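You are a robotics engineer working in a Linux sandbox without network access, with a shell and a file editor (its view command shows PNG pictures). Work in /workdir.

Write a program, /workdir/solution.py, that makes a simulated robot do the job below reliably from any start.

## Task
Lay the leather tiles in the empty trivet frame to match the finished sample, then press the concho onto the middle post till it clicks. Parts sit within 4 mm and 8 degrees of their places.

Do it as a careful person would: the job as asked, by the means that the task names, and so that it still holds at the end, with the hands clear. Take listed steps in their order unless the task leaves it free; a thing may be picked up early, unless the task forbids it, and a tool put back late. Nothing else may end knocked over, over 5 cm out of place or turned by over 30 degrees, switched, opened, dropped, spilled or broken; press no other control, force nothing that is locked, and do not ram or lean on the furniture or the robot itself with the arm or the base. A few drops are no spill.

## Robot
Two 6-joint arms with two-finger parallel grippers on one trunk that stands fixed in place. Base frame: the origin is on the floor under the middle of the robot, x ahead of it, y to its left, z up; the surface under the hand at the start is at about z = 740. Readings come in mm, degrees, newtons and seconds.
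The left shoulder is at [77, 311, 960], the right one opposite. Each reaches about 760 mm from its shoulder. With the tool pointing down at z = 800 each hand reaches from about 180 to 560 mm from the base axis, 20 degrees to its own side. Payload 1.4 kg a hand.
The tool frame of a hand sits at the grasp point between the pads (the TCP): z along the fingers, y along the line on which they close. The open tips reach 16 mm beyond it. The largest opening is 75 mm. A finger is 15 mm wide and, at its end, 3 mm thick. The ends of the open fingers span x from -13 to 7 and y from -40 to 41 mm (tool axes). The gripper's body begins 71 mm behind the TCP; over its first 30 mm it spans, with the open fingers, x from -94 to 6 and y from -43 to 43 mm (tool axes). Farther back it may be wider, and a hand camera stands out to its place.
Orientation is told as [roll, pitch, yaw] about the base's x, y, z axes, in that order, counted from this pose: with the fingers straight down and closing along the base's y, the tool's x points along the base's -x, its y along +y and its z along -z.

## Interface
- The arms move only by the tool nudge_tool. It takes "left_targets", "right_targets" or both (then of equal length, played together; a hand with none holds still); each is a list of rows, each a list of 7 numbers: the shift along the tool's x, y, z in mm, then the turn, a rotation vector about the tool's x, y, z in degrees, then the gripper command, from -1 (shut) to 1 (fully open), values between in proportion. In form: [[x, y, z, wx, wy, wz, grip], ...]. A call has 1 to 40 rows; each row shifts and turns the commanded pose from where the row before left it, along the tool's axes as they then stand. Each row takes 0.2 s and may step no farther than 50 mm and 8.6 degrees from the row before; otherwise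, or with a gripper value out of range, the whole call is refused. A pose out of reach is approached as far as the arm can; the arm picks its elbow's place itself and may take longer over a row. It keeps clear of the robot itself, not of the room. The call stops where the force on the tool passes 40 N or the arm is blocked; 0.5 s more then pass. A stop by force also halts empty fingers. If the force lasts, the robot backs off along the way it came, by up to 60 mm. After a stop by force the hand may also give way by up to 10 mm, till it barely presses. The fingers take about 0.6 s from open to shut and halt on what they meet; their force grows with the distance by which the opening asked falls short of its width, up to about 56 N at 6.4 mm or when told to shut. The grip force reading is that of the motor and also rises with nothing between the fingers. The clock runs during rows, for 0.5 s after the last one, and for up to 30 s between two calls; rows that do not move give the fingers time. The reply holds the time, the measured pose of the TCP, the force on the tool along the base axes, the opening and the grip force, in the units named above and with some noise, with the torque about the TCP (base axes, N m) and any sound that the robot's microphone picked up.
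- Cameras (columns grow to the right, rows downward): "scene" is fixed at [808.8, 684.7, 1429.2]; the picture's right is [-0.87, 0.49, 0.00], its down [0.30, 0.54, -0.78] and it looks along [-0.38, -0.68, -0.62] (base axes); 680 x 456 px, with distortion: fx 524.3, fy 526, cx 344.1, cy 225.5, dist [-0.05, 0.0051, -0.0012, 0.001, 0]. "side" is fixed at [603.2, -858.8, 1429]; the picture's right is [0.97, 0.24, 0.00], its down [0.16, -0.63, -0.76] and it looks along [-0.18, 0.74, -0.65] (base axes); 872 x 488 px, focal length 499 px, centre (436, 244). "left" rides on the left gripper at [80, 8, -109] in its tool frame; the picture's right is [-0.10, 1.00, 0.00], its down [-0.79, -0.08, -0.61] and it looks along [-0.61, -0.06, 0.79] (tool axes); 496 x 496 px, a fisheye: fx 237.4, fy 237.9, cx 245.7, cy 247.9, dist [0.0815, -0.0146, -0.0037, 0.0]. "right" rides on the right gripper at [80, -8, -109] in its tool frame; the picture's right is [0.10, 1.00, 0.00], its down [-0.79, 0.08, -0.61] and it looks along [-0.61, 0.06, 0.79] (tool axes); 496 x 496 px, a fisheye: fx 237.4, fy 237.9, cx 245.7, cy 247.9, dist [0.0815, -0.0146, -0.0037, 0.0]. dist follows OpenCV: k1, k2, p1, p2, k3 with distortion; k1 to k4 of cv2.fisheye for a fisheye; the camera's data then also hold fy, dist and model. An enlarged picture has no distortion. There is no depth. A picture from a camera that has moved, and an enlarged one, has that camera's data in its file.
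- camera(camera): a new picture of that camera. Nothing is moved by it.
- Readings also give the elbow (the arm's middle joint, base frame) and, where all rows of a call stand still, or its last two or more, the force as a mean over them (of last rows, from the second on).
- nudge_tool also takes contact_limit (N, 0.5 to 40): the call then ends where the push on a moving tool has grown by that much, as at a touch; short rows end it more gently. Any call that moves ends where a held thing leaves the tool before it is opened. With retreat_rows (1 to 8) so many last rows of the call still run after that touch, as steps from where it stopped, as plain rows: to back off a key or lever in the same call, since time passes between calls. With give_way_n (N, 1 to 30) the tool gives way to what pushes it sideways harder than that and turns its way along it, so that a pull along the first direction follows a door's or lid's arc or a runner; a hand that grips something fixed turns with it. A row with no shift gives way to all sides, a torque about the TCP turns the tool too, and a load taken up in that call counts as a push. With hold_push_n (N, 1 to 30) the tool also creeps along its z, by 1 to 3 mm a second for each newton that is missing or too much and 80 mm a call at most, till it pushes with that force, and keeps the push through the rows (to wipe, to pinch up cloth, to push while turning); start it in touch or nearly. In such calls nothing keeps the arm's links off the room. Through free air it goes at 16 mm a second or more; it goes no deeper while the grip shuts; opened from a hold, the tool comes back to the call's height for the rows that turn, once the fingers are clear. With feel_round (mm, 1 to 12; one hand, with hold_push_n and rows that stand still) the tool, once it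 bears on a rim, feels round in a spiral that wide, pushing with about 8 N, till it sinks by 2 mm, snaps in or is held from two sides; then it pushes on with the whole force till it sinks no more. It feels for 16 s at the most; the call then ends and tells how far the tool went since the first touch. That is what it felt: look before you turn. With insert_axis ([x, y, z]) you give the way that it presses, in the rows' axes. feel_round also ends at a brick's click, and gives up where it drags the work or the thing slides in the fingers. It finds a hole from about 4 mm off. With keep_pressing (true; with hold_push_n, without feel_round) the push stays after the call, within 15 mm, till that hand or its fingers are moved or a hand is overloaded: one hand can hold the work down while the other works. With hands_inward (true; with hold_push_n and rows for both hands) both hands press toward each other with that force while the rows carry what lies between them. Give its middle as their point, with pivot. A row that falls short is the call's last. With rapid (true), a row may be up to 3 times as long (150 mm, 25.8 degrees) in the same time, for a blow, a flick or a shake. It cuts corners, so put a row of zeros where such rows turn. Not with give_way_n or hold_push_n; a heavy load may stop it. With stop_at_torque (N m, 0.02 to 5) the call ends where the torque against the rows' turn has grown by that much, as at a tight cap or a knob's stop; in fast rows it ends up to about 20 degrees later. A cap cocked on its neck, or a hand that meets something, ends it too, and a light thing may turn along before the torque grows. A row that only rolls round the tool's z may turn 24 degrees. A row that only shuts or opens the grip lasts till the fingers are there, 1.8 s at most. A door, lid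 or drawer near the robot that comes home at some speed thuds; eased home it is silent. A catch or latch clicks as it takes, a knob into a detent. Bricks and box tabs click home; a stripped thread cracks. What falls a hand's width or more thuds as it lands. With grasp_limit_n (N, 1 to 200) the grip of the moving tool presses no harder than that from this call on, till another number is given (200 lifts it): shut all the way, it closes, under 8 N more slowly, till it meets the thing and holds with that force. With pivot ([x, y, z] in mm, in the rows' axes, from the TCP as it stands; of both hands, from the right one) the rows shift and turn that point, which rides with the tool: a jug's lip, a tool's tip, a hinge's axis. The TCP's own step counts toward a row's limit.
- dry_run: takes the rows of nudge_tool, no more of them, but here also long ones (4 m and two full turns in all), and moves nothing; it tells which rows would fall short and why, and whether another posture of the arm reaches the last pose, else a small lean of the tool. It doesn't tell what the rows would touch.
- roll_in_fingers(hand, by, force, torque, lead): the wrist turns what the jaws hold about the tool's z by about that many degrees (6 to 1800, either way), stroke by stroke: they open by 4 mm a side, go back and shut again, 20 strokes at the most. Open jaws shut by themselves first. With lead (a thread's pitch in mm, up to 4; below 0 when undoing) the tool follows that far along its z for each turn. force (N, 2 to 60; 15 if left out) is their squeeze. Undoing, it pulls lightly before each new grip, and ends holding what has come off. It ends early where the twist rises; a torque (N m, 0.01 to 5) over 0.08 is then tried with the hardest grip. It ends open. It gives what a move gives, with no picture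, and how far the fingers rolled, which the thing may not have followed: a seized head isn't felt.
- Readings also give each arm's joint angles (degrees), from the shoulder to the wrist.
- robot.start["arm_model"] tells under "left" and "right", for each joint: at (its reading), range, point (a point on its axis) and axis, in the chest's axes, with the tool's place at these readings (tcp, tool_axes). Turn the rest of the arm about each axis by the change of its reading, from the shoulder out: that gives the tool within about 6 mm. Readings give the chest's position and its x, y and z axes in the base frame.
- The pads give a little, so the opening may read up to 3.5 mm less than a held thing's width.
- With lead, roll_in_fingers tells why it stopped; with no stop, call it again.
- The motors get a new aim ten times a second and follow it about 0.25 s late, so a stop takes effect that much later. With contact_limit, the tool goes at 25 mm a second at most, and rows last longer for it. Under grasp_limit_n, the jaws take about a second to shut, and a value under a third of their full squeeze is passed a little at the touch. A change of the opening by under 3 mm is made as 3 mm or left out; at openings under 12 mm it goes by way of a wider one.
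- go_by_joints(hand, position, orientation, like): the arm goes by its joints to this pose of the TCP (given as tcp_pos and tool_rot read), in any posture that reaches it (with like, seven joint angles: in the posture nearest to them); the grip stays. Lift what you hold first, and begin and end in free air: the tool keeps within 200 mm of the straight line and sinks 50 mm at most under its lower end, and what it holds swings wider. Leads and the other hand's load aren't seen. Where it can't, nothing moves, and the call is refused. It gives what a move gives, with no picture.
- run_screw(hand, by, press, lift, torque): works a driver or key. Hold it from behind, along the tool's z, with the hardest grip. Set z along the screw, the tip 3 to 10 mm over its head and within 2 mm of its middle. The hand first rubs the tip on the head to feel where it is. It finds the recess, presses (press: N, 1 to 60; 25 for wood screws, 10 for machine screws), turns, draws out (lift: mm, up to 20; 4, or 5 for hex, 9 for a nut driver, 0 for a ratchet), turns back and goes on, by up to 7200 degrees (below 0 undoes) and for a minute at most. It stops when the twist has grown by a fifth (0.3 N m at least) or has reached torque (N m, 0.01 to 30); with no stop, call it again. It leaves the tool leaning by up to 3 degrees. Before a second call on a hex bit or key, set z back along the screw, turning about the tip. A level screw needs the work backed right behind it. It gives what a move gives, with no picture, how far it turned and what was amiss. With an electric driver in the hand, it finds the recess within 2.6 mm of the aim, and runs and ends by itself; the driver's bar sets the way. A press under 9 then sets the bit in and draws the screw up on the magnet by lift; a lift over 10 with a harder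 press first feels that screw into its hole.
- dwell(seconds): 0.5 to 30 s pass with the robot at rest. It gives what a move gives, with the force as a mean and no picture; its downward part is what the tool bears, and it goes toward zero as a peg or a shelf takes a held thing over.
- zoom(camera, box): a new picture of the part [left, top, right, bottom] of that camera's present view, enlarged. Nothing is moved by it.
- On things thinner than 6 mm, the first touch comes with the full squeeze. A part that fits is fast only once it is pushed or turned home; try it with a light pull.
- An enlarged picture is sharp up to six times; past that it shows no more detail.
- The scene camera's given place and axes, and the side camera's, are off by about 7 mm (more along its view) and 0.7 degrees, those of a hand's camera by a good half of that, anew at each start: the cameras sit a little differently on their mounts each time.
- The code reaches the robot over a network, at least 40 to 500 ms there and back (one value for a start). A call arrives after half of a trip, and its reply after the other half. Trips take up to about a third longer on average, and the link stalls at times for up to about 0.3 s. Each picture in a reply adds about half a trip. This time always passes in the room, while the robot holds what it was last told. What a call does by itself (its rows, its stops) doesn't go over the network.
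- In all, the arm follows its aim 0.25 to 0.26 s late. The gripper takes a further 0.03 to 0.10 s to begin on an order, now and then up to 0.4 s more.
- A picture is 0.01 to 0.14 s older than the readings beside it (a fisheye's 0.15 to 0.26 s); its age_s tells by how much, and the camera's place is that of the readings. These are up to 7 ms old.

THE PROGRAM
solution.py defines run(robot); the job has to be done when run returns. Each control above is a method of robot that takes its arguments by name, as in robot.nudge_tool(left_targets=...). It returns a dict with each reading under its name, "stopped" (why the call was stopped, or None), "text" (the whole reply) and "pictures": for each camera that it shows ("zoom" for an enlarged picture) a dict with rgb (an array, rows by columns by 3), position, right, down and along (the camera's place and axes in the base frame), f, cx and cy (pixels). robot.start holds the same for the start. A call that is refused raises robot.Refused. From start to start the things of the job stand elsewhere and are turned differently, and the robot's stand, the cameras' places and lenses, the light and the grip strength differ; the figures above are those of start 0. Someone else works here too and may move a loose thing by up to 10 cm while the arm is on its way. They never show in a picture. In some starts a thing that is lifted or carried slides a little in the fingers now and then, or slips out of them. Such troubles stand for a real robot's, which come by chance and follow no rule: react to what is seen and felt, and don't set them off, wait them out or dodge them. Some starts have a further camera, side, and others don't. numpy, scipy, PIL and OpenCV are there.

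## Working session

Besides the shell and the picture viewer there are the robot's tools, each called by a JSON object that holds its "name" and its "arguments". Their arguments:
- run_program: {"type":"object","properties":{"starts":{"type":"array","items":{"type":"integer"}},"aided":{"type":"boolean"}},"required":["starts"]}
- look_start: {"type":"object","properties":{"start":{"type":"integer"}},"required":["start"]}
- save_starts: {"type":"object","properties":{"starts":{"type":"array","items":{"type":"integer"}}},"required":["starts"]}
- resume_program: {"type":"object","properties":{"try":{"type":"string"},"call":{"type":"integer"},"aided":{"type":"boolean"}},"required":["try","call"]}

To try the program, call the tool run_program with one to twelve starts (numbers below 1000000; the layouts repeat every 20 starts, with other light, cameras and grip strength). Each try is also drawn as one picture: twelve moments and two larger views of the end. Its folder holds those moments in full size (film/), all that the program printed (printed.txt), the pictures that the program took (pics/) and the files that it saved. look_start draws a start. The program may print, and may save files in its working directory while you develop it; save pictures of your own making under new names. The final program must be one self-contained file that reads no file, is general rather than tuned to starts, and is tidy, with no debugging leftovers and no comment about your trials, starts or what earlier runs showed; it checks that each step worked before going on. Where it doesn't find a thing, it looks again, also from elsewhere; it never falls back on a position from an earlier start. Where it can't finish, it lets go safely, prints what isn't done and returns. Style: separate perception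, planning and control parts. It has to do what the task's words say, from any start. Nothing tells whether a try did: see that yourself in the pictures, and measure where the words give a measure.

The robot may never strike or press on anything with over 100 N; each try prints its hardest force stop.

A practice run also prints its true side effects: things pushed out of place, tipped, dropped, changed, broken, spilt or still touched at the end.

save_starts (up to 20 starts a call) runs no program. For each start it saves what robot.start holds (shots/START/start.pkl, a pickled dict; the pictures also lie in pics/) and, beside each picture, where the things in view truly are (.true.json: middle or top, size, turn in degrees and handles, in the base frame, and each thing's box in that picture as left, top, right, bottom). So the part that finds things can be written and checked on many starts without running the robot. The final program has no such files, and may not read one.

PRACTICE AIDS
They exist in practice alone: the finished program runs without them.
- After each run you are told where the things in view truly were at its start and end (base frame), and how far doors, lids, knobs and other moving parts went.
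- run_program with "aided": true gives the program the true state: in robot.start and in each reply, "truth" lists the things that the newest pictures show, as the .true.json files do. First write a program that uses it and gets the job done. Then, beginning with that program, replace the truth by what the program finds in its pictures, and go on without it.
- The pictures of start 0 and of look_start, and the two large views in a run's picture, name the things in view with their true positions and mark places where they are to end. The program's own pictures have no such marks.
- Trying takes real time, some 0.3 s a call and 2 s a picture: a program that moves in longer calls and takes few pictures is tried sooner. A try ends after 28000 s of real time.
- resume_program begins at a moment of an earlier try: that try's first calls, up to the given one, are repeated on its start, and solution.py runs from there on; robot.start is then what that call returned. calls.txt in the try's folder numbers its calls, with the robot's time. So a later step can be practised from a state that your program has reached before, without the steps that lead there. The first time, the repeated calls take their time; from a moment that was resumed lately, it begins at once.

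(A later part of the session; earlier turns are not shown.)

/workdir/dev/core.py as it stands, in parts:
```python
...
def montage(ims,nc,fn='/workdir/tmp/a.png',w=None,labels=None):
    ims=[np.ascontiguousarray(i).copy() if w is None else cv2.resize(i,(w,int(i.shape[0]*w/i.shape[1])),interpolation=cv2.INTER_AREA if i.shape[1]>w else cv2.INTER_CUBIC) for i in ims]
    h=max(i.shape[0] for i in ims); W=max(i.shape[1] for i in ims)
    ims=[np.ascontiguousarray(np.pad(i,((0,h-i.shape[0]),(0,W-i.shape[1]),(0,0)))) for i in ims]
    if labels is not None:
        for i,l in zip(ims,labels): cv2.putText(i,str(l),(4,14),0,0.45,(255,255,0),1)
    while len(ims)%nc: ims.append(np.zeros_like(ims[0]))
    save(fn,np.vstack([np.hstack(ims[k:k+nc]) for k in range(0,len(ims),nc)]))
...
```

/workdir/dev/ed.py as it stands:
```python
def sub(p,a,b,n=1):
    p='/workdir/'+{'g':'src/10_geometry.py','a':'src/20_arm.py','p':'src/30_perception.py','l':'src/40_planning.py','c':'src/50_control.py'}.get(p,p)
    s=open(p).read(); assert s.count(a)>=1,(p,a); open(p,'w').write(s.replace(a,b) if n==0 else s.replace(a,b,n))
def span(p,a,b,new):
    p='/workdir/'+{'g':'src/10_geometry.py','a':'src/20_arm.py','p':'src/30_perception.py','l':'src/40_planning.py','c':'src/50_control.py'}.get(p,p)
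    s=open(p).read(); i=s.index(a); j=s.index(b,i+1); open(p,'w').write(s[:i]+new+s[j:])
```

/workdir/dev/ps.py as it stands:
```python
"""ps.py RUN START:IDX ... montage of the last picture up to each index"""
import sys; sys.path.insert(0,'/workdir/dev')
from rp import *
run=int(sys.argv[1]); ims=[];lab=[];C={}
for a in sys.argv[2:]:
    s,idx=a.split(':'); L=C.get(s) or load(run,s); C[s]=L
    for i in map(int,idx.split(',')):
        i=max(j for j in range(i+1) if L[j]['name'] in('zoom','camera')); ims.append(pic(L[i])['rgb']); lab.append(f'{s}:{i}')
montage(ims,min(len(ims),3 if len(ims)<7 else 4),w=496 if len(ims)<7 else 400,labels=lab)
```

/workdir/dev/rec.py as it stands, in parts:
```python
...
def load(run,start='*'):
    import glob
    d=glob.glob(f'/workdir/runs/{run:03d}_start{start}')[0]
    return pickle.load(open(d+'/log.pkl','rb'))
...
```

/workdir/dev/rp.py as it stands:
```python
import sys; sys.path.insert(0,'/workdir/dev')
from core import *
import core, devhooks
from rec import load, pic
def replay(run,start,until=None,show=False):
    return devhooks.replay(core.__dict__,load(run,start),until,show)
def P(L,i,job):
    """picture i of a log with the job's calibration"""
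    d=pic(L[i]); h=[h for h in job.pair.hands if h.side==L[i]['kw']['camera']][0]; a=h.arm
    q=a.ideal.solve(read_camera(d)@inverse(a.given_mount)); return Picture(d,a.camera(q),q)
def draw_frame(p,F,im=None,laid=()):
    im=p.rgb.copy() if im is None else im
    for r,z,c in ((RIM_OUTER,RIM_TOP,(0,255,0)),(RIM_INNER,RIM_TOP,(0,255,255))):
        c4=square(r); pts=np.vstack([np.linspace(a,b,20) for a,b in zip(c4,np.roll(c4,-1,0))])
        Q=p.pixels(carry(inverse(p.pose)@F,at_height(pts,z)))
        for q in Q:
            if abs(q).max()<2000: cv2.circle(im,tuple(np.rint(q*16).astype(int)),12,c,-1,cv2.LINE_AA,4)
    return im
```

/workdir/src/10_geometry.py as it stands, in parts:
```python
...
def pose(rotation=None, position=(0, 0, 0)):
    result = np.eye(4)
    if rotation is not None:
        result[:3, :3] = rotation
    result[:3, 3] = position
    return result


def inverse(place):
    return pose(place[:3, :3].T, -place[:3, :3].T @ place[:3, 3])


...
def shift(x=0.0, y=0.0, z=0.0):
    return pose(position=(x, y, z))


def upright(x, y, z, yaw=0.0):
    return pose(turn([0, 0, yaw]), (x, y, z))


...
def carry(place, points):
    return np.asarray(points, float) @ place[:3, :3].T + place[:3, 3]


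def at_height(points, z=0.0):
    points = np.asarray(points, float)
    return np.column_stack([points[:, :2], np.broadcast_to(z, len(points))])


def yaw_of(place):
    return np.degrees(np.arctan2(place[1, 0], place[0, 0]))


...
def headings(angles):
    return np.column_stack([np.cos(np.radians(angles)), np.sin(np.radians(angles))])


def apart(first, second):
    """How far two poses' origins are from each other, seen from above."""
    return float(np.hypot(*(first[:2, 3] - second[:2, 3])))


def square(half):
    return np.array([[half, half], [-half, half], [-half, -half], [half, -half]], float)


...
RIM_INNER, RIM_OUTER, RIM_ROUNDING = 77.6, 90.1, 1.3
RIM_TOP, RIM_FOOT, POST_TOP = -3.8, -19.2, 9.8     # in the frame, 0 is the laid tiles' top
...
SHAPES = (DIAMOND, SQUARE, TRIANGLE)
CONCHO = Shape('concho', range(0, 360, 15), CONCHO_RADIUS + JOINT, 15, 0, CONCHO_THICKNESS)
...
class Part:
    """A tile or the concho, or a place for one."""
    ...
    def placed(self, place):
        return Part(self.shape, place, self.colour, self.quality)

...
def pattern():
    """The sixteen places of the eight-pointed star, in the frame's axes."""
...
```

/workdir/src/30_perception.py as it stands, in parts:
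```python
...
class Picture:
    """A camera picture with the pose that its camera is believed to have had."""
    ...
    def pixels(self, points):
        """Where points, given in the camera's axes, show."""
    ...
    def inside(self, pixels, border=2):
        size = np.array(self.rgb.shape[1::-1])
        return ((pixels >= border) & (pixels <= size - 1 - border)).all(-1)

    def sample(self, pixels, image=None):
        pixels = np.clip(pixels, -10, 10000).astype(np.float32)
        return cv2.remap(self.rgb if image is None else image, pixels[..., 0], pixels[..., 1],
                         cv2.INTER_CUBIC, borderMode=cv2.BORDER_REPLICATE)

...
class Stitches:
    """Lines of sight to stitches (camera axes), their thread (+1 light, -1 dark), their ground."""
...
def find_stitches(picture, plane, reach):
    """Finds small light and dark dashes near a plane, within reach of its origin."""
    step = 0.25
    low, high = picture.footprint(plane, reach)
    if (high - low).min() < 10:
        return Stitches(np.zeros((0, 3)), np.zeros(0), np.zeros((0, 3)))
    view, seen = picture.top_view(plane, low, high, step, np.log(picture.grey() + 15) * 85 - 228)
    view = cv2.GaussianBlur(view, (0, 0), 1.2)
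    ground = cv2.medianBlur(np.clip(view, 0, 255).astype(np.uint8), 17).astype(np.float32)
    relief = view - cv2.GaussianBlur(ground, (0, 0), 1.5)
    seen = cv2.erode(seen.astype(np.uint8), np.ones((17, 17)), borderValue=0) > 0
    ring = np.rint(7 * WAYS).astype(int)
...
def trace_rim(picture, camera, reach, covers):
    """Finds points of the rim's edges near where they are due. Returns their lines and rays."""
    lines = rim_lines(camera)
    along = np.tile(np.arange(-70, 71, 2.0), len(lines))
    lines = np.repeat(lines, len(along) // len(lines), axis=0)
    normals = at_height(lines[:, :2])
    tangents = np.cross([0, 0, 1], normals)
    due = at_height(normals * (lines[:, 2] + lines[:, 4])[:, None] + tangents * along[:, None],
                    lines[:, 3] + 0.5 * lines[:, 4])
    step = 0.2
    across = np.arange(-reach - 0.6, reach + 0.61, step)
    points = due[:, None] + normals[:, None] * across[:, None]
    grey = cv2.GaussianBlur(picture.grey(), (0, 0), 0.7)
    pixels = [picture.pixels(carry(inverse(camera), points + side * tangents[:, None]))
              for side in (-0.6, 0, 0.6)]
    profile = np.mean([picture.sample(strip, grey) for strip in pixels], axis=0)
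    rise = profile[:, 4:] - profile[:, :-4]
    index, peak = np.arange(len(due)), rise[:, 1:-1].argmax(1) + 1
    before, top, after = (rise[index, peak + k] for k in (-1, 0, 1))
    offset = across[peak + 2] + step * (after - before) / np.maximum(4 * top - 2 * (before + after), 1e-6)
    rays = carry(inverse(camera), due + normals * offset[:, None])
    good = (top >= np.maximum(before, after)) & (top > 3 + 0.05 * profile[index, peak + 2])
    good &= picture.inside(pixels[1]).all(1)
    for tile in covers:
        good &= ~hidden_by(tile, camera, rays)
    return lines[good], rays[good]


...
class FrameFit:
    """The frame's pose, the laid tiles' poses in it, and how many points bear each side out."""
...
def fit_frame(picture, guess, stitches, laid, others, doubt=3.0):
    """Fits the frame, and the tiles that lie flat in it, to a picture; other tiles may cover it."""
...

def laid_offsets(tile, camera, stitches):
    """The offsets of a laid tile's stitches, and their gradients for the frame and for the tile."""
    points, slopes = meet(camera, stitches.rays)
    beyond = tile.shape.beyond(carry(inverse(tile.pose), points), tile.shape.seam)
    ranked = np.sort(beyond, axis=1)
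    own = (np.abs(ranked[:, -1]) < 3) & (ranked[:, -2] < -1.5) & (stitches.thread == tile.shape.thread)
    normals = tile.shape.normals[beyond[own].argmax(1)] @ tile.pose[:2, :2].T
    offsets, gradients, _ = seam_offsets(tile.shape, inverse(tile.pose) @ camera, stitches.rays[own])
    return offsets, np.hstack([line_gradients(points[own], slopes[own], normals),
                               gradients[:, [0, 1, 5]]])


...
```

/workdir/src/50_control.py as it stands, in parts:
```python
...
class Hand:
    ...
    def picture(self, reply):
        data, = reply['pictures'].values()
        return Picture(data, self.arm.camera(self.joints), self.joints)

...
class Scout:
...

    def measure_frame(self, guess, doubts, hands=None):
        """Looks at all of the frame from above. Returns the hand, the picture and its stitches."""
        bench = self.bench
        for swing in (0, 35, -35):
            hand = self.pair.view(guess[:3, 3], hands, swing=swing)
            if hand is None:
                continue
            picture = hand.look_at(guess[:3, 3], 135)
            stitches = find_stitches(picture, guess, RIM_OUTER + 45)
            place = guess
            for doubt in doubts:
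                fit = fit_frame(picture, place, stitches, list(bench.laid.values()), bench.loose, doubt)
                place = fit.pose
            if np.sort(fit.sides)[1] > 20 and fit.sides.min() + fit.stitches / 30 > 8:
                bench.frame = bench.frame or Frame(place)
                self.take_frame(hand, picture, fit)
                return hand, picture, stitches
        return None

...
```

```bash
cd /workdir && cat > tmp/u1.py <<'E'
import sys; sys.path.insert(0,'/workdir/dev')
from rp import *
import core
L=load(22,101)
rec=[]
of=core.fit_frame
def ff(picture,guess,st,laid,others,doubt=3.0):
    r=of(picture,guess,st,laid,others,doubt); rec.append((picture,guess,r,doubt)); print('fit',guess[:3,3],yaw_of(guess).round(1),doubt,'->',r.pose[:3,3],yaw_of(r.pose).round(1),r.sides); return r
core.fit_frame=ff
os_=core.spot_frame
def sf(p):
    r=os_(p); print('spot',r[0],r[1][:3,3],yaw_of(r[1])); rec.append((p,r[1],FrameFit(r[1],[],0,0),0)); return r
core.spot_frame=sf
job=replay(22,101,93)
ims=[]
for p,g,r,d in rec: ims.append(draw_frame(p,r.pose))
montage(ims,3,w=496)
E
python tmp/u1.py
```

```text
spot 0.4034698 [426.76  41.82 768.2 ] -6.000000000000001
fit [426.76  41.82 768.2 ] -6.0 7 -> [433.63  43.13 767.84] -0.3 [142 142  67  52]
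fit [433.63  43.13 767.84] -0.3 3 -> [433.64  43.13 767.84] -0.3 [142 142  67  53]
spot 0.38665414 [423.89  43.84 768.2 ] 0.0
fit [423.89  43.84 768.2 ] 0.0 7 -> [419.31  42.91 767.55] -0.5 [ 71  67  71 139]
fit [419.31  42.91 767.55] -0.5 3 -> [419.3   42.91 767.56] -0.5 [ 71  67  71 139]
```

View /workdir/tmp/a.png

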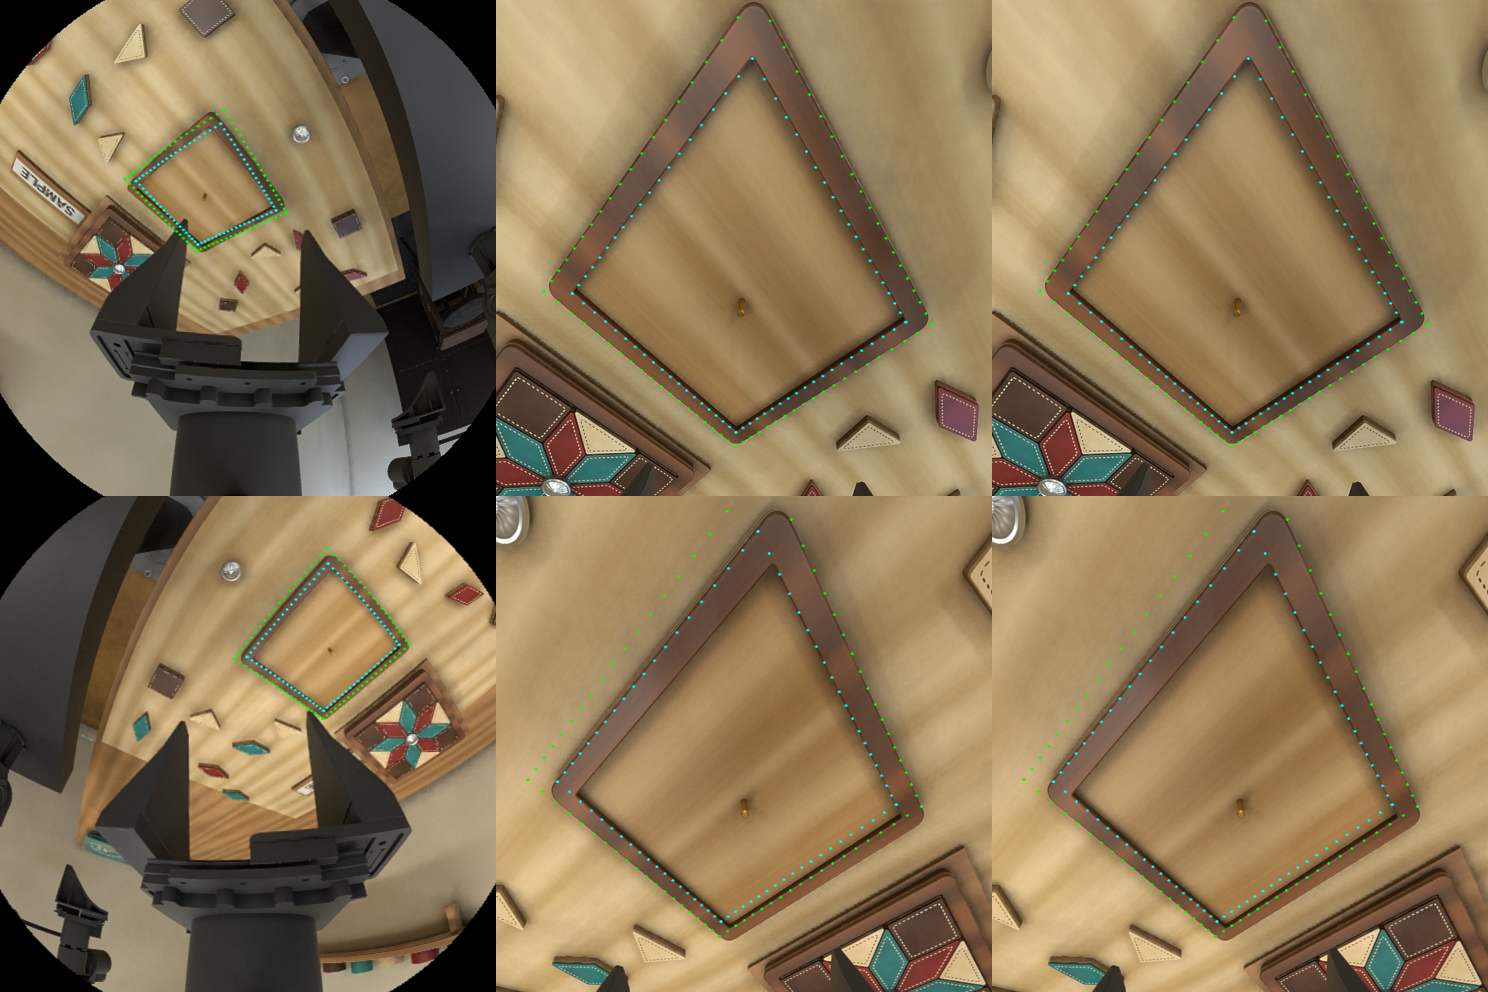

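```bash
cd /workdir && cat > tmp/collect.py <<'E'
# collects fit_frame calls of logged runs
import sys; sys.path.insert(0,'/workdir/dev')
from rp import *
import core,inspect
run,s=int(sys.argv[1]),sys.argv[2]
rec=[]
of=core.fit_frame
def ff(picture,guess,st,laid,others,doubt=3.0):
    r=of(picture,guess,st,laid,others,doubt)
    who=inspect.stack()[1].function
    pk=lambda T:[(t.shape.name,t.pose.copy()) for t in T]
    if who=='measure_frame' and doubt==3 or who!='measure_frame' and np.random.rand()<0.08:
        rec.append(dict(who=who,pic={**picture.__dict__},guess=guess,st=(st.rays,st.thread,st.ground),laid=pk(laid),others=pk(others),pose=r.pose,sides=r.sides,n=r.stitches,i=len(core._robot.log)-1,s=s))
    return r
core.fit_frame=ff
import io,contextlib
with contextlib.redirect_stdout(io.StringIO()): job=replay(run,s)
pickle.dump(rec,open(f'/workdir/tmp/ff_{run}_{s}.pkl','wb')); print(s,len(rec),len(core._robot.log))
E
time (for s in 101 110 111 112 114 115 116 117 118 119; do echo $s; done | OMP_NUM_THREADS=1 xargs -P2 -I{} python tmp/collect.py 22 {})
```

```text
110 13 600
101 30 525
111 16 550
112 18 625
114 13 633
115 20 620
116 16 636
117 10 582
118 18 637
119 20 669
real	3m39.964s
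user	7m11.091s
sys	0m3.942s
```

```bash
cd /workdir && grep -n "TAKE\|LAID\|SETBACK\|NOTE\|released" runs/022_start119/trace.txt | cut -c1-200 | tail -32
```

```text
217:[349]   released -0.9 -0.4 -0.3 0.1 0.1 0.0 q 0.93
218:[349] LAID -0.9 -0.4 0.0
219:[349] TAKE left square  542 208 760 pitch 10 slot 8 cost 10
220:[354] SETBACK the square is not where it should be
221:[354] SETBACK the square has moved
222:[357] TAKE left square  574 298 761 pitch 20 slot 8 cost 14
249:[397]   released -0.1 -0.7 0.1 0.0 -0.0 -0.1 q 1.00
250:[397] LAID -0.1 -0.7 -0.1
251:[397] TAKE left square  258 131 760 pitch 0 slot 9 cost 7
268:[418]   released 0.4 0.1 0.3 -0.0 0.1 -0.2 q 1.00
269:[418] LAID 0.1 -0.4 -0.2
270:[418] TAKE right square  433 -349 760 pitch 0 slot 10 cost 6
291:[446]   released 1.2 0.5 0.1 0.1 0.0 0.1 q 1.00
292:[446] LAID 0.5 -1.2 0.1
293:[446] TAKE right square  258 -241 761 pitch 0 slot 11 cost 8
319:[477]   released 0.9 -0.0 0.0 0.0 0.0 -0.0 q 1.00
320:[477] LAID -0.9 0.0 -0.0
321:[477] TAKE left triangle  343 166 760 pitch 20 slot 12 cost 16
344:[513] SETBACK a square seems out of place
346:[517] NOTE inspect laid 13 worst 5.6 mm 0.7 deg loose 3 strays []
347:[517] TAKE left triangle  612 241 761 pitch 0 slot 13 cost 36
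389:[576]   released 0.3 -0.1 -0.7 0.5 -0.1 -0.9 q 0.90
390:[576] LAID 0.3 -0.1 -0.9
391:[576] TAKE right triangle  353 -441 760 pitch 0 slot 14 cost 6
412:[604]   released 0.1 -0.3 -0.1 0.0 -0.0 0.2 q 0.90
413:[604] LAID 0.1 -0.3 0.2
414:[604] TAKE right triangle  448 -236 760 pitch 0 slot 15 cost 7
434:[627]   released 1.2 1.5 0.0 -0.1 -0.1 0.1 q 0.87
435:[627] LAID 1.2 1.5 0.1
437:[630] NOTE inspect laid 16 worst 4.1 mm 1.2 deg loose 0 strays []
438:[630] TAKE right concho  254 -55 762 pitch 0 slot C cost 3
468:[667] NOTE inspect laid 16 worst 4.0 mm 1.0 deg loose 0 strays []
```

```bash
cd /workdir && sed -n 321,390p runs/022_start119/trace.txt | cut -c1-170; python dev/ps.py 22 119:500,509,512,513,517,667
```

```text
[477] TAKE left triangle  343 166 760 pitch 20 slot 12 cost 16
[481]   tile 344.1 166.4 759.5 tilt 0.3 q 0.90 d 0.0 1.4 -0.9 -1.5 -1.0 -0.1 tips 1.7 -1.6 22.5
[483]   tile 343.9 166.1 759.7 tilt 0.3 q 0.90 d 0.3 -0.2 0.2 0.1 0.0 -0.0 tips 1.4 0.0 6.1
[485]   tile 343.8 166.4 759.5 tilt 0.2 q 0.90 d -0.3 -0.1 -0.2 -0.1 -0.1 0.0 tips 1.8 -0.1 -3.3
[486]   held w 28.5 of 29.7 F 15.7
[489]   hold change 0.3 -0.1 0.9 0.1 0.2 0.0
[489]   frame 417.9 -50.8 769.3 d 0.6 2.4 1.0 -0.3 0.2 -0.3 [57  0 53  1] 121
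[492]   frame 419.5 -49.4 769.3 d 1.6 1.5 -0.0 0.0 -0.1 0.2 [55  0 47  1] 118
[492]  steer z 14.0 miss 0.9 0.8 0.2 -0.1 0.1 -0.2 lag 2.7 -0.3 2.0 aim-read 2.4 -0.6 1.9 F 1 -1 -0
[495]   frame 418.9 -49.1 769.1 d -0.7 0.2 -0.2 0.0 0.2 -0.1 [51  0 47  0] 122
[495]  steer z 9.2 miss -0.3 0.3 2.1 0.1 0.4 -0.2 lag 2.8 -0.3 1.2 aim-read 3.0 -0.2 0.1 F 1 0 -0
[498]   frame 419.3 -49.2 769.2 d 0.4 -0.1 0.1 -0.0 0.0 0.1 [50  0 45  0] 125
[498]  steer z 9.2 miss -0.3 0.6 0.4 0.2 0.2 -0.2 lag 2.5 -0.0 1.0 aim-read 2.1 0.3 0.8 F 0 -0 0
[501]   frame 418.2 -48.9 769.4 d -1.1 0.4 0.2 -0.1 -0.1 0.1 [52  0 48  1] 140
[501]  steer z 9.2 miss -0.8 0.8 -1.3 0.1 0.1 -0.4 lag 2.7 0.2 1.6 aim-read 2.8 0.3 2.0 F 1 -1 -1
[504]   frame 417.7 -49.3 769.2 d -0.5 -0.5 -0.2 0.1 -0.1 -0.0 [54  0 50  1] 138
[504]  steer z 9.2 miss -0.4 0.4 -0.5 0.3 0.1 -0.0 lag 2.8 0.7 1.9 aim-read 2.8 1.1 2.1 F 1 -1 0
[507]   frame 417.6 -49.1 768.8 d -0.1 0.2 -0.5 0.1 0.1 -0.1 [55  0 49  0] 143
[507]  steer z 7.7 miss -0.6 0.6 2.9 0.3 0.1 -0.0 lag 2.8 0.7 1.9 aim-read 2.1 1.1 -0.4 F -1 1 -0
[508]   push 2.9 [0.4, -0.5, 0.1] 
[510]   frame 417.4 -49.4 769.1 d -0.2 -0.3 0.3 0.0 -0.0 -0.1 [53  0 49  1] 142
[510]   pinch 4.3
[513]   frame 417.6 -49.3 769.4 d 0.3 0.0 0.3 0.0 -0.0 0.1 [58  0 12  1] 142
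[513] SETBACK a square seems out of place
[517]   frame 419.3 -54.0 768.6 d 1.7 -4.6 -0.8 0.0 -0.4 0.1 [72 87 71 28] 398
[517] NOTE inspect laid 13 worst 5.6 mm 0.7 deg loose 3 strays []
[517] TAKE left triangle  612 241 761 pitch 0 slot 13 cost 36
[521]   tile 611.0 241.3 759.5 tilt 0.2 q 0.71 d 0.7 0.2 -1.0 -0.2 -0.4 -0.0 tips 3.5 -0.7 19.0
[523]   tile 611.3 240.6 760.0 tilt 0.2 q 0.71 d -0.6 0.6 0.5 0.1 0.2 -0.1 tips 1.4 -0.9 7.8
[525]   tile 611.3 238.9 760.7 tilt 0.2 q 0.71 d -0.4 1.6 0.7 -0.0 -0.2 -0.1 tips 2.9 -1.3 2.5
[527]   tile 611.2 238.8 759.6 tilt 0.4 q 0.71 d 0.1 0.1 -1.1 0.2 -0.1 -0.0 tips 0.3 -0.8 7.5
[529]   tile 610.9 238.9 759.6 tilt 0.4 q 0.71 d 0.3 -0.0 -0.0 -0.1 0.0 0.0 tips 2.5 -0.3 -3.7
[531]   tile 611.0 239.2 759.5 tilt 0.3 q 0.71 d -0.0 -0.3 -0.1 -0.1 0.0 -0.0 tips 2.2 -0.2 -5.5
[532]   held w 29.1 of 29.7 F 15.5
[535]   hold change 0.4 -0.5 0.2 -0.1 0.1 0.2
[535]   frame 416.6 -54.0 768.3 d -2.4 -0.3 -0.3 0.2 0.3 -0.2 [33 20 49 52] 340
[538]   frame 416.5 -54.4 768.6 d -0.1 -0.4 0.3 0.0 -0.1 0.0 [32 20 46 41] 337
[538]  steer z 14.0 miss -0.7 1.2 -0.7 0.0 -0.1 -0.1 lag 3.5 -0.8 2.1 aim-read 3.2 -1.0 2.2 F 2 -1 -0
[541]   frame 416.7 -54.2 768.4 d 0.2 0.1 -0.2 0.1 0.1 0.0 [33 32 47 47] 335
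[541]  steer z 14.0 miss 1.3 1.5 0.7 0.3 -0.2 -0.1 lag 2.6 -0.1 1.7 aim-read 2.0 0.3 1.4 F 0 -1 0
[543]   hold change -0.0 -0.0 0.2 -0.1 -0.5 -0.0
[543]   frame 416.7 -53.7 768.1 d -0.0 0.5 -0.4 0.1 0.1 -0.0 [34 36 47 46] 338
[543]  steer z 14.0 miss 1.3 1.2 0.9 -0.0 -0.5 0.2 lag 1.9 0.4 1.4 aim-read 1.5 0.7 1.3 F -1 1 0
[545]   hold change -0.1 0.3 -0.6 0.7 0.3 -0.1
[545]   frame 416.2 -54.1 768.4 d -0.5 -0.3 0.3 -0.0 -0.1 -0.0 [34 28 46 41] 337
[545]  steer z 14.0 miss -0.8 -0.1 -2.0 0.5 0.4 0.0 lag 2.5 0.1 2.2 aim-read 2.9 -0.0 2.6 F 0 2 -0
[547]   frame 417.1 -53.7 768.4 d 0.9 0.3 0.0 -0.0 -0.0 0.1 [33 31 47 45] 335
[547]  steer z 14.0 miss 0.7 0.2 0.8 0.1 0.0 0.1 lag 1.9 0.3 1.9 aim-read 1.5 0.5 1.7 F -0 -1 -0
[550]   frame 417.3 -53.5 768.3 d 0.2 0.2 -0.1 0.0 -0.0 0.0 [33 30 46 41] 338
[550]  steer z 9.4 miss -0.0 -1.0 1.7 -0.4 0.5 0.1 lag 2.1 0.2 1.3 aim-read 2.5 -0.0 0.4 F 1 -1 0
[553]   frame 417.5 -53.7 768.8 d 0.2 -0.3 0.5 -0.1 0.0 0.0 [37 27 45 40] 331
[553]  steer z 9.4 miss -0.3 -0.8 -0.9 -0.2 0.3 -0.3 lag 2.4 0.2 1.5 aim-read 2.9 0.2 1.7 F 2 -1 0
[556]   frame 417.0 -54.2 768.1 d -0.5 -0.4 -0.7 0.1 0.0 -0.2 [31 40 46 45] 334
[556]  steer z 9.4 miss -0.0 1.8 1.5 0.4 -0.2 -0.3 lag 1.6 0.4 0.9 aim-read 1.0 0.6 0.6 F -0 2 0
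[559]   frame 417.0 -54.2 767.9 d 0.0 -0.0 -0.2 -0.0 0.1 0.1 [32 44 47 45] 334
[559]  steer z 9.4 miss 0.3 1.2 1.1 0.2 -0.1 0.0 lag 0.9 0.6 0.4 aim-read 0.5 0.7 0.1 F -1 1 2
[562]   frame 416.6 -54.3 767.7 d -0.4 -0.2 -0.3 0.0 0.0 0.0 [33 37 46 43] 324
[562]  steer z 9.4 miss -1.6 -1.0 0.6 -0.1 0.2 -0.0 lag 1.8 -0.3 0.2 aim-read 2.3 -0.9 0.1 F 0 1 2
[565]   frame 416.8 -54.8 767.8 d 0.2 -0.4 0.1 -0.0 -0.1 -0.1 [33 27 46 43] 325
[565]  steer z 9.4 miss -1.3 -1.0 0.7 -0.2 0.3 0.0 lag 2.2 -0.8 -0.2 aim-read 2.5 -1.1 -0.5 F -1 1 1
[568]   frame 416.9 -54.8 767.9 d 0.0 0.0 0.1 -0.1 -0.0 -0.0 [33 32 47 43] 326
[568]  steer z 9.4 miss -1.1 -1.1 0.7 -0.3 0.3 0.0 lag 2.8 -1.5 -0.6 aim-read 3.2 -2.0 -0.8 F -1 2 1
[570]   frame 416.8 -55.5 767.4 d -0.1 -0.8 -0.5 0.0 -0.0 -0.0 [33 38 47 43] 324
[570]  steer z 8.8 miss -1.1 -0.8 1.2 -0.2 0.5 -0.0 lag 2.8 -1.5 -0.6 aim-read 3.9 -1.7 -1.2 F -1 2 3
[571]   push 1.2 [1.9, -0.4, 6.6] 
[573]   frame 417.1 -55.3 767.3 d 0.3 0.2 -0.1 -0.0 -0.0 0.0 [33 34 46 43] 322
[573]   pinch 5.6
[576]   frame 416.8 -55.0 769.0 d -0.3 0.4 1.7 -0.0 0.0 -0.0 [36 35 38  0] 298
[576]   released 0.3 -0.1 -0.7 0.5 -0.1 -0.9 q 0.90
[576] LAID 0.3 -0.1 -0.9
```

View /workdir/tmp/a.png

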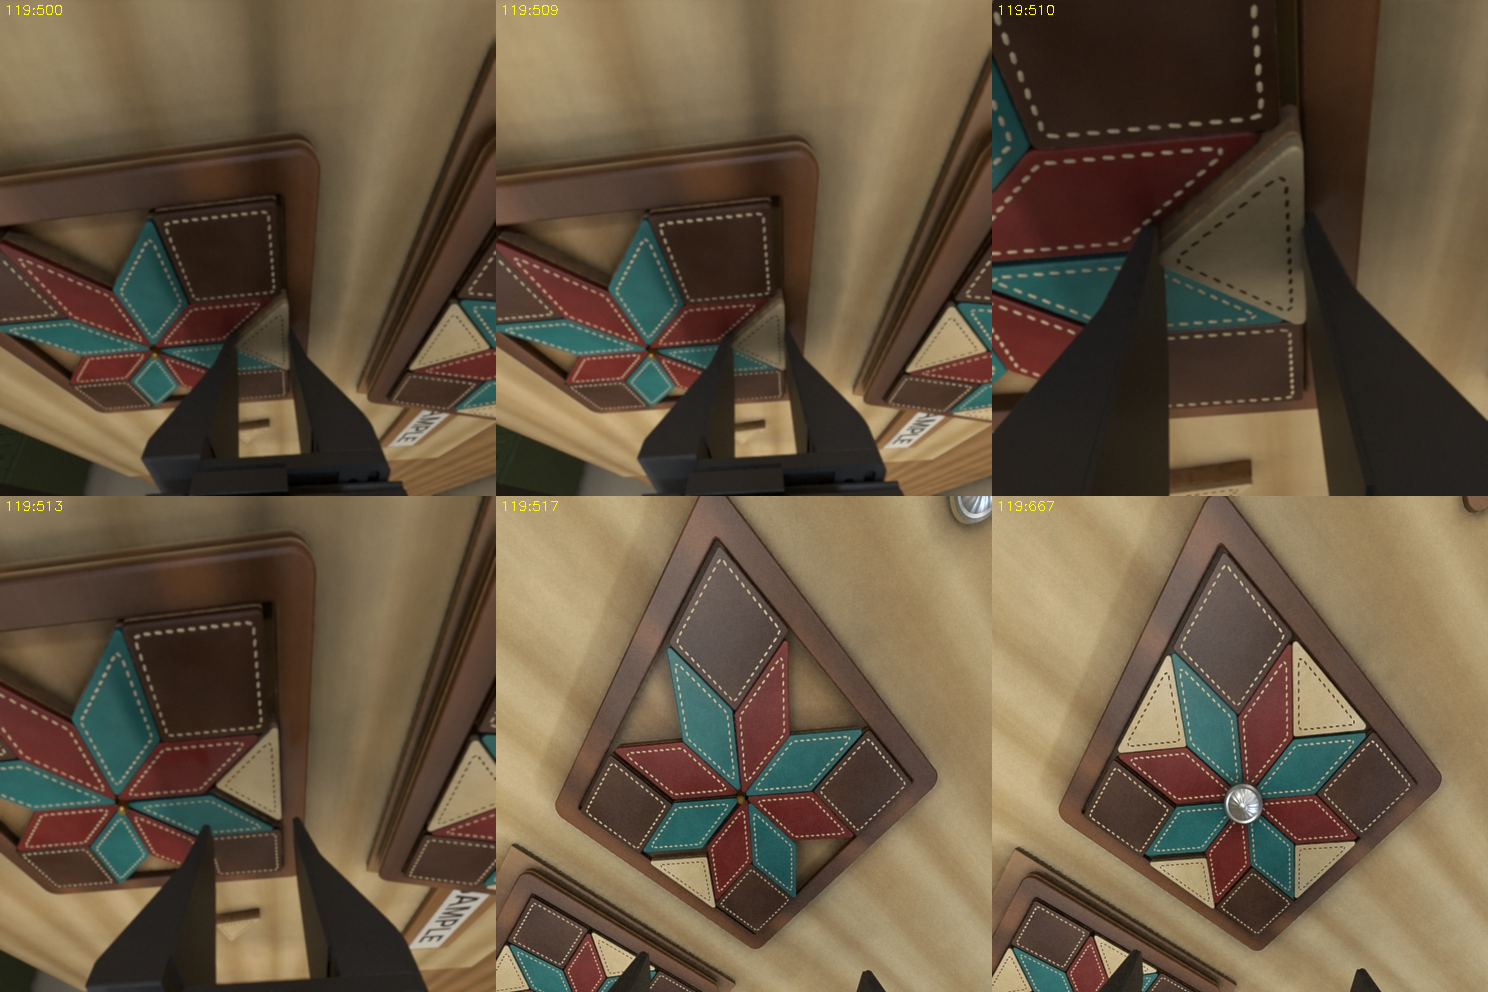

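```bash
cd /workdir && cat > tmp/u2.py <<'E'
import sys; sys.path.insert(0,'/workdir/dev')
from rp import *
import core
rec=[]
of=core.fit_frame
def ff(picture,guess,st,laid,others,doubt=3.0):
    r=of(picture,guess,st,laid,others,doubt); i=len(core._robot.log)-1
    if i>470:
        pk=lambda T:[(t.shape.name,t.pose.copy()) for t in T]
        rec.append(dict(who='x',pic={**picture.__dict__},guess=guess,st=(st.rays,st.thread,st.ground),laid=pk(laid),others=pk(others),pose=r.pose,places=r.places,sides=r.sides,n=r.stitches,i=i,s='119'))
    return r
core.fit_frame=ff
job=replay(22,119,518)
pickle.dump(rec,open('tmp/u2.pkl','wb'))
E
python tmp/u2.py >/dev/null; cat > dev/ffl.py <<'E'
import sys; sys.path.insert(0,'/workdir/dev')
from rp import *
SH={s.name:s for s in (*SHAPES,CONCHO)}
def un(r):
    p=Picture.__new__(Picture); p.__dict__.update(r['pic'])
    return p,Stitches(*r['st']),[Part(SH[n],T) for n,T in r['laid']],[Part(SH[n],T) for n,T in r['others']]
def show(p,st,F,laid,k=2):
    im=cv2.resize(p.rgb,None,fx=k,fy=k,interpolation=cv2.INTER_CUBIC); px=lambda X:(p.pixels(X)+0.5)*k-0.5
    for q in px(st.rays): cv2.circle(im,tuple(np.rint(q).astype(int)),2,(0,255,0),-1)
    for t in laid:
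        cv2.polylines(im,[np.rint(px(carry(inverse(p.pose)@F@t.pose,at_height(t.shape.loop)))*16).astype(np.int32)],True,(255,0,255),1,cv2.LINE_AA,4)
    for r in (RIM_INNER,RIM_OUTER):
        cv2.polylines(im,[np.rint(px(carry(inverse(p.pose)@F,at_height(square(r),RIM_TOP)))*16).astype(np.int32)],True,(0,255,255),1,cv2.LINE_AA,4)
    return im
E
cat > tmp/u3.py <<'E'
import sys; sys.path.insert(0,'/workdir/dev')
from ffl import *
R=pickle.load(open('tmp/u2.pkl','rb'))
ims=[]
for r in R:
    p,st,laid,oth=un(r)
    print(r['i'],r['pose'][:3,3],r['sides'],r['n'],len(st),'map',np.array([(t.pose-min(pattern(),key=lambda s:apart(s.pose,t.pose)).pose)[1,3] for t in laid]).round(1))
    if r['i'] in (489,510): ims.append(show(p,st,r['pose'],[t.placed(T) for t,T in zip(laid,r['places'])])[150:900,:800])
montage(ims,2)
E
python tmp/u3.py
```

```text
472 [417.18 -53.32 768.21] [21  0 87 61] 211 404 map [-1.2  0.6 -0.9 -0.7  0.2 -1.  -0.8 -0.4 -1.5 -0.8  1. ]
474 [417.19 -53.14 767.94] [18  0 86 66] 214 441 map [-1.   0.4 -0.9 -0.7  0.2 -1.  -0.8 -0.1 -1.6 -0.8  1. ]
477 [417.   -53.12 768.41] [38 27 54 60] 249 406 map [-1.   0.4 -0.7 -0.8  0.1 -1.  -0.8 -0.  -1.6 -0.8  1. ]
489 [417.91 -50.82 769.34] [57  0 53  1] 121 371 map [-1.   0.5 -0.7 -0.7  0.2 -1.  -0.7  0.  -1.3 -0.8  1.   0.9]
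492 [419.55 -49.35 769.32] [55  0 47  1] 118 359 map [-0.7  0.5 -0.7 -0.  -0.1 -0.9 -0.7 -0.3 -1.3 -0.8  0.7  0.9]
495 [418.9  -49.14 769.14] [51  0 47  0] 122 370 map [-0.4  0.5 -0.7  0.1 -0.  -0.9 -0.7 -0.1 -1.3 -0.8  0.7  0.5]
498 [419.3  -49.22 769.22] [50  0 45  0] 125 347 map [-0.5  0.5 -0.7  0.2  0.  -0.9 -0.7 -0.2 -1.3 -0.8  0.7  0.3]
501 [418.18 -48.86 769.41] [52  0 48  1] 140 348 map [-0.4  0.5 -0.7  0.3 -0.2 -0.9 -0.7  0.5 -1.3 -0.8  0.6 -0.1]
504 [417.65 -49.31 769.25] [54  0 50  1] 138 350 map [ 0.1  0.5 -0.7 -0.1 -0.5 -0.9 -0.7  1.1 -1.3 -0.8  0.4 -0.5]
507 [417.58 -49.1  768.79] [55  0 49  0] 143 355 map [ 0.4  0.5 -0.7 -0.1 -0.5 -0.9 -0.7  1.2 -1.3 -0.8  0.2 -0.5]
510 [417.36 -49.37 769.06] [53  0 49  1] 142 362 map [ 0.4  0.5 -0.7 -0.1 -0.5 -0.9 -0.7  1.1 -1.3 -0.8  0.2 -0.5]
513 [417.64 -49.34 769.37] [58  0 12  1] 142 403 map [ 0.5  0.5 -0.7 -0.1 -0.6 -0.9 -0.7  1.2 -1.3 -0.8  0.2 -0.5]
517 [419.31 -53.96 768.59] [72 86 71 26] 398 552 map [ 0.1  0.5 -0.7 -0.2 -1.   0.9 -0.7  0.8 -1.3 -0.8 -0.3 -0.7]
517 [419.31 -53.97 768.59] [72 87 71 28] 398 552 map [ 0.1  0.5 -0.7 -0.2 -1.   0.9 -0.7  0.8 -1.3 -0.8 -0.3 -0.7]
```

View /workdir/tmp/a.png

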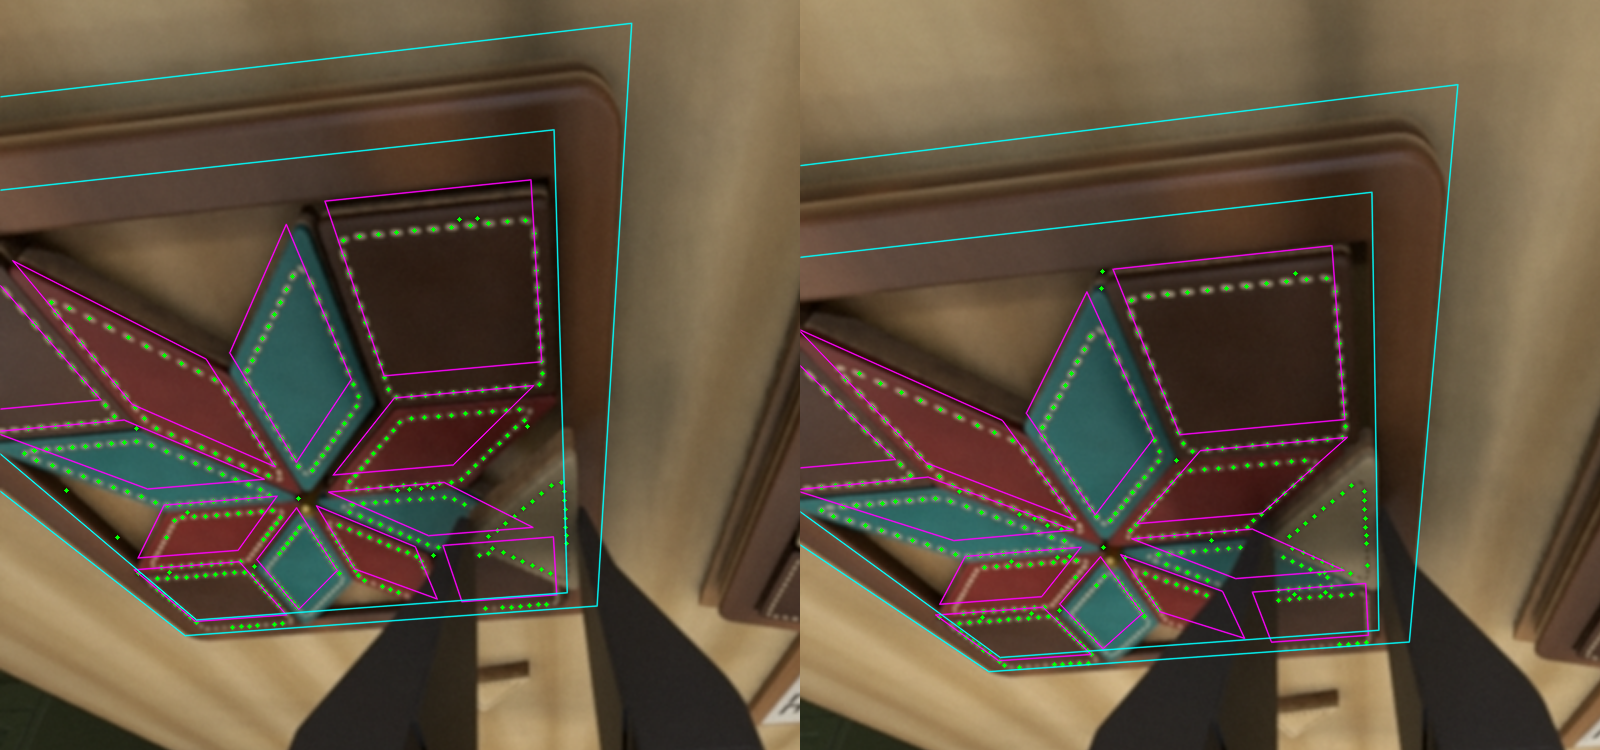

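```bash
cd /workdir && cp src/30_perception.py tmp/30_old.py && python - <<'E'
import sys; sys.path.insert(0,'dev')
from ed import *
span('p',"    step = 0.2\n    across = np.arange(-reach - 0.6","    for tile in covers:",'''    step, wide = 0.2, 12
    across = step * np.arange(-round(reach / step) - wide, round(reach / step) + wide + 1)
    points = due[:, None] + normals[:, None] * across[:, None]
    grey = cv2.GaussianBlur(picture.grey(), (0, 0), 0.7)
    pixels = [picture.pixels(carry(inverse(camera), points + side * tangents[:, None]))
              for side in (-0.6, 0, 0.6)]
    profile = np.mean([picture.sample(strip, grey) for strip in pixels], axis=0)
    rim, dark, pale, wood = (profile[:, wide + k:len(across) - wide + k] for k in (-wide, -2, 2, wide))
    rise, borders = pale - dark, wood > 1.1 * rim
    index, peak = np.arange(len(due)), (rise * borders)[:, 1:-1].argmax(1) + 1
    before, top, after = (rise[index, peak + k] for k in (-1, 0, 1))
    offset = step * (after - before) / np.maximum(4 * top - 2 * (before + after), 1e-6)
    rays = carry(inverse(camera), due + normals * (across[peak + wide] + offset)[:, None])
    good = (top >= np.maximum(before, after)) & (top > 3 + 0.05 * pale[index, peak])
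    good &= borders[index, peak] & picture.inside(pixels[1]).all(1)
''')
sub('p','''def laid_offsets(tile''','''def search_frame(picture, guess, stitches, laid, others, doubt=3.0):
    """Fits the frame from all round a guess, since seams and edges can pass for their neighbours."""
    fits = [fit_frame(picture, guess @ shift(x, y), stitches, laid, others, doubt)
            for x, y in itertools.product(1.8 * doubt * np.array([0, -1, 1]), repeat=2)]
    best = max(fits, key=lambda fit: fit.sides.sum() + fit.stitches)
    return fit_frame(picture, best.pose, stitches, laid, others)


def laid_offsets(tile''')
E
cat > tmp/u4.py <<'E'
import sys; sys.path.insert(0,'/workdir/dev')
from ffl import *
import core
OLD=dict(core.__dict__); exec(open('tmp/30_old.py').read(),OLD)
R=[r for s in sys.argv[1:] for r in pickle.load(open(f'tmp/ff_22_{s}.pkl','rb'))]
rng=np.random.default_rng(0); T=[0,0]; out=[]
for r in R:
    p,st,laid,oth=un(r); ref=r['pose']
    same=fit_frame(p,r['guess'],st,laid,oth)
    a=rng.uniform(0,360); d=rng.uniform(3,9); g=ref@upright(*(d*headings([a])[0]),rng.normal()*0.8,rng.normal()*0.5)
    t=time.time(); o=OLD['fit_frame'](p,g,st,laid,oth); T[0]+=time.time()-t
    n1=fit_frame(p,g,st,laid,oth)
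    t=time.time(); n=search_frame(p,g,st,laid,oth); T[1]+=time.time()-t
    e=[np.linalg.norm((f.pose-ref)[:3,3]) for f in (same,o,n1,n)]; out.append(e)
    if e[0]>0.6 or e[3]>1: print(r['s'],r['i'],r['who'],len(laid),'d %.1f'%d,np.round(e,1),r['sides'],r['n'],'|',same.sides,same.stitches,'|',n.sides,n.stitches,(n.pose-ref)[:3,3])
out=np.array(out); print(len(out),'wrong (same, old, new single, search)',(out>1.5).sum(0),'median',np.median(out,0),'time',np.array(T)/len(out))
E
export OMP_NUM_THREADS=1; (python tmp/u4.py 101 110 111 112 114 > tmp/o1.txt & python tmp/u4.py 115 116 117 118 119 > tmp/o2.txt; wait); cat tmp/o1.txt tmp/o2.txt | cut -c1-200
```

```text
101 92 measure_frame 0 d 8.5 [ 1.3  7.9  7.9 12.2] [ 71  67  71 139] 0 | [ 71  59   0 138] 0 | [142  60  24 141] 0 [12.15 -0.09  0.44]
101 141 see_frame 1 d 3.2 [ 0.2  0.   0.2 12.9] [55 95 48 66] 29 | [54 96  0 73] 30 | [102  97  54  91] 10 [12.89 -0.38 -0.05]
101 249 see_frame 3 d 7.3 [ 0.7  0.1  0.8 15.8] [15 46 70 75] 77 | [26 47  0 76] 77 | [71 39 73 78] 11 [15.8  -0.27 -0.25]
101 268 measure_frame 3 d 8.3 [ 3.9 10.6 10.6  4.2] [ 70  69  71 138] 16 | [  0  37   0 137] 100 | [  0  42   0 137] 100 [-4.17 -0.06  0.42]
101 299 measure_frame 3 d 4.9 [4.  2.8 4.2 4.2] [ 69  64  71 138] 16 | [  0  40   0 138] 99 | [  0  43   0 138] 99 [-4.19 -0.13  0.45]
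101 323 see_frame 3 d 8.0 [ 0.1  0.1  2.7 16.4] [  4  69  70 120] 64 | [  5  67   0 125] 64 | [ 15  65  88 118] 6 [16.42  0.34 -0.15]
101 331 measure_frame 3 d 3.4 [ 1.5  1.4  1.5 13.2] [ 70  67   0 138] 49 | [ 15  44   0 138] 101 | [132  59   6 141] 6 [13.24  0.01  0.04]
101 333 measure_frame 3 d 7.8 [0.9 8.  8.  1.1] [ 23 109  71 115] 101 | [16 82  0 99] 98 | [ 6 82  0 99] 101 [-1.11 -0.05  0.07]
101 343 see_frame 3 d 4.2 [3.4 0.  0.8 4.4] [ 12  82  71 129] 41 | [ 21  84  13 127] 34 | [ 17  84  43 131] 20 [ 4.23  0.99 -0.43]
101 359 measure_frame 3 d 3.6 [1.  0.3 1.  1. ] [ 63  70   0 139] 81 | [ 51  53   0 138] 99 | [ 49  52   0 138] 99 [-0.98 -0.2   0.08]
101 367 see_frame 3 d 5.8 [1.6 6.2 2.  1.6] [ 0 40 69 72] 79 | [ 0 39 56 64] 76 | [ 0 39 59 64] 76 [ 1.61  0.15 -0.17]
101 402 see_frame 3 d 8.8 [ 1.4  1.6  1.6 15.7] [18 55 50 80] 89 | [42 54  0 86] 88 | [ 68  47  95 100] 12 [15.71 -0.2  -0.19]
101 417 see_frame 3 d 8.7 [ 0. 13. 13. 13.] [ 24  80  70 102] 41 | [ 24  80  54 104] 41 | [ 17  72 110 115] 5 [13.01 -0.08  0.13]
101 457 measure_frame 3 d 7.9 [1.4 0.2 1.2 1.4] [ 70  70  62 138] 80 | [ 70  58   0 137] 99 | [ 70  58   0 137] 99 [-1.3  -0.11  0.58]
101 483 measure_frame 3 d 8.6 [ 0.8 10.4 10.4  0.8] [ 69  69  71 137] 98 | [ 71  58   0 138] 99 | [ 71  58   0 138] 99 [-0.72 -0.03  0.37]
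110 95 measure_frame 0 d 4.4 [ 0.3  0.   0.3 12.3] [139  71  68  64] 0 | [139  11  10  68] 0 | [142  83  10 140] 0 [ -0.28 -12.29   0.37]
112 504 see_frame 14 d 6.4 [0.  8.  8.  6.5] [ 0  0  0 59] 133 | [ 0  0  0 58] 133 | [ 4  0 47 54] 351 [-6.48 -0.1  -0.02]
114 84 measure_frame 0 d 7.5 [ 1.7  0.6  1.6 12.2] [139  71  65  71] 0 | [138  71  71   0] 0 | [142 142  71 108] 0 [-0.66 12.18  0.77]
114 187 see_frame 3 d 7.2 [1.  0.  0.7 1. ] [60 71 65 84] 62 | [51 66  0 85] 62 | [54 66  0 83] 62 [-0.89 -0.09  0.35]
90 wrong (same, old, new single, search) [ 6 46 51 14] median [0.03 2.17 5.14 0.03] time [0.05 0.54]
116 92 measure_frame 0 d 8.6 [ 0.9 12.4  7.3  0.6] [ 71  65  71 134] 0 | [ 71  52   0 134] 0 | [ 71  52   7 136] 0 [-0.47  0.07  0.38]
116 128 measure_frame 0 d 8.8 [ 0.  12.7 12.6 12.6] [ 71 139   0  80] 0 | [ 71 139   0  55] 0 | [142 142  66  61] 0 [12.65  0.08  0.04]
118 84 measure_frame 0 d 6.4 [0.9 0.  0.  0.7] [142 142  71  71] 0 | [142 142  62  47] 0 | [142 142  59  41] 0 [ 0.1   0.53 -0.49]
119 200 see_frame 3 d 8.2 [ 0.8 12.2 11.6  0.8] [63 71 69 89] 64 | [60 68  0 88] 66 | [58 68  0 89] 66 [-0.76 -0.07  0.29]
84 wrong (same, old, new single, search) [ 0 46 46  1] median [0.02 6.44 6.58 0.02] time [0.05 0.55]
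```

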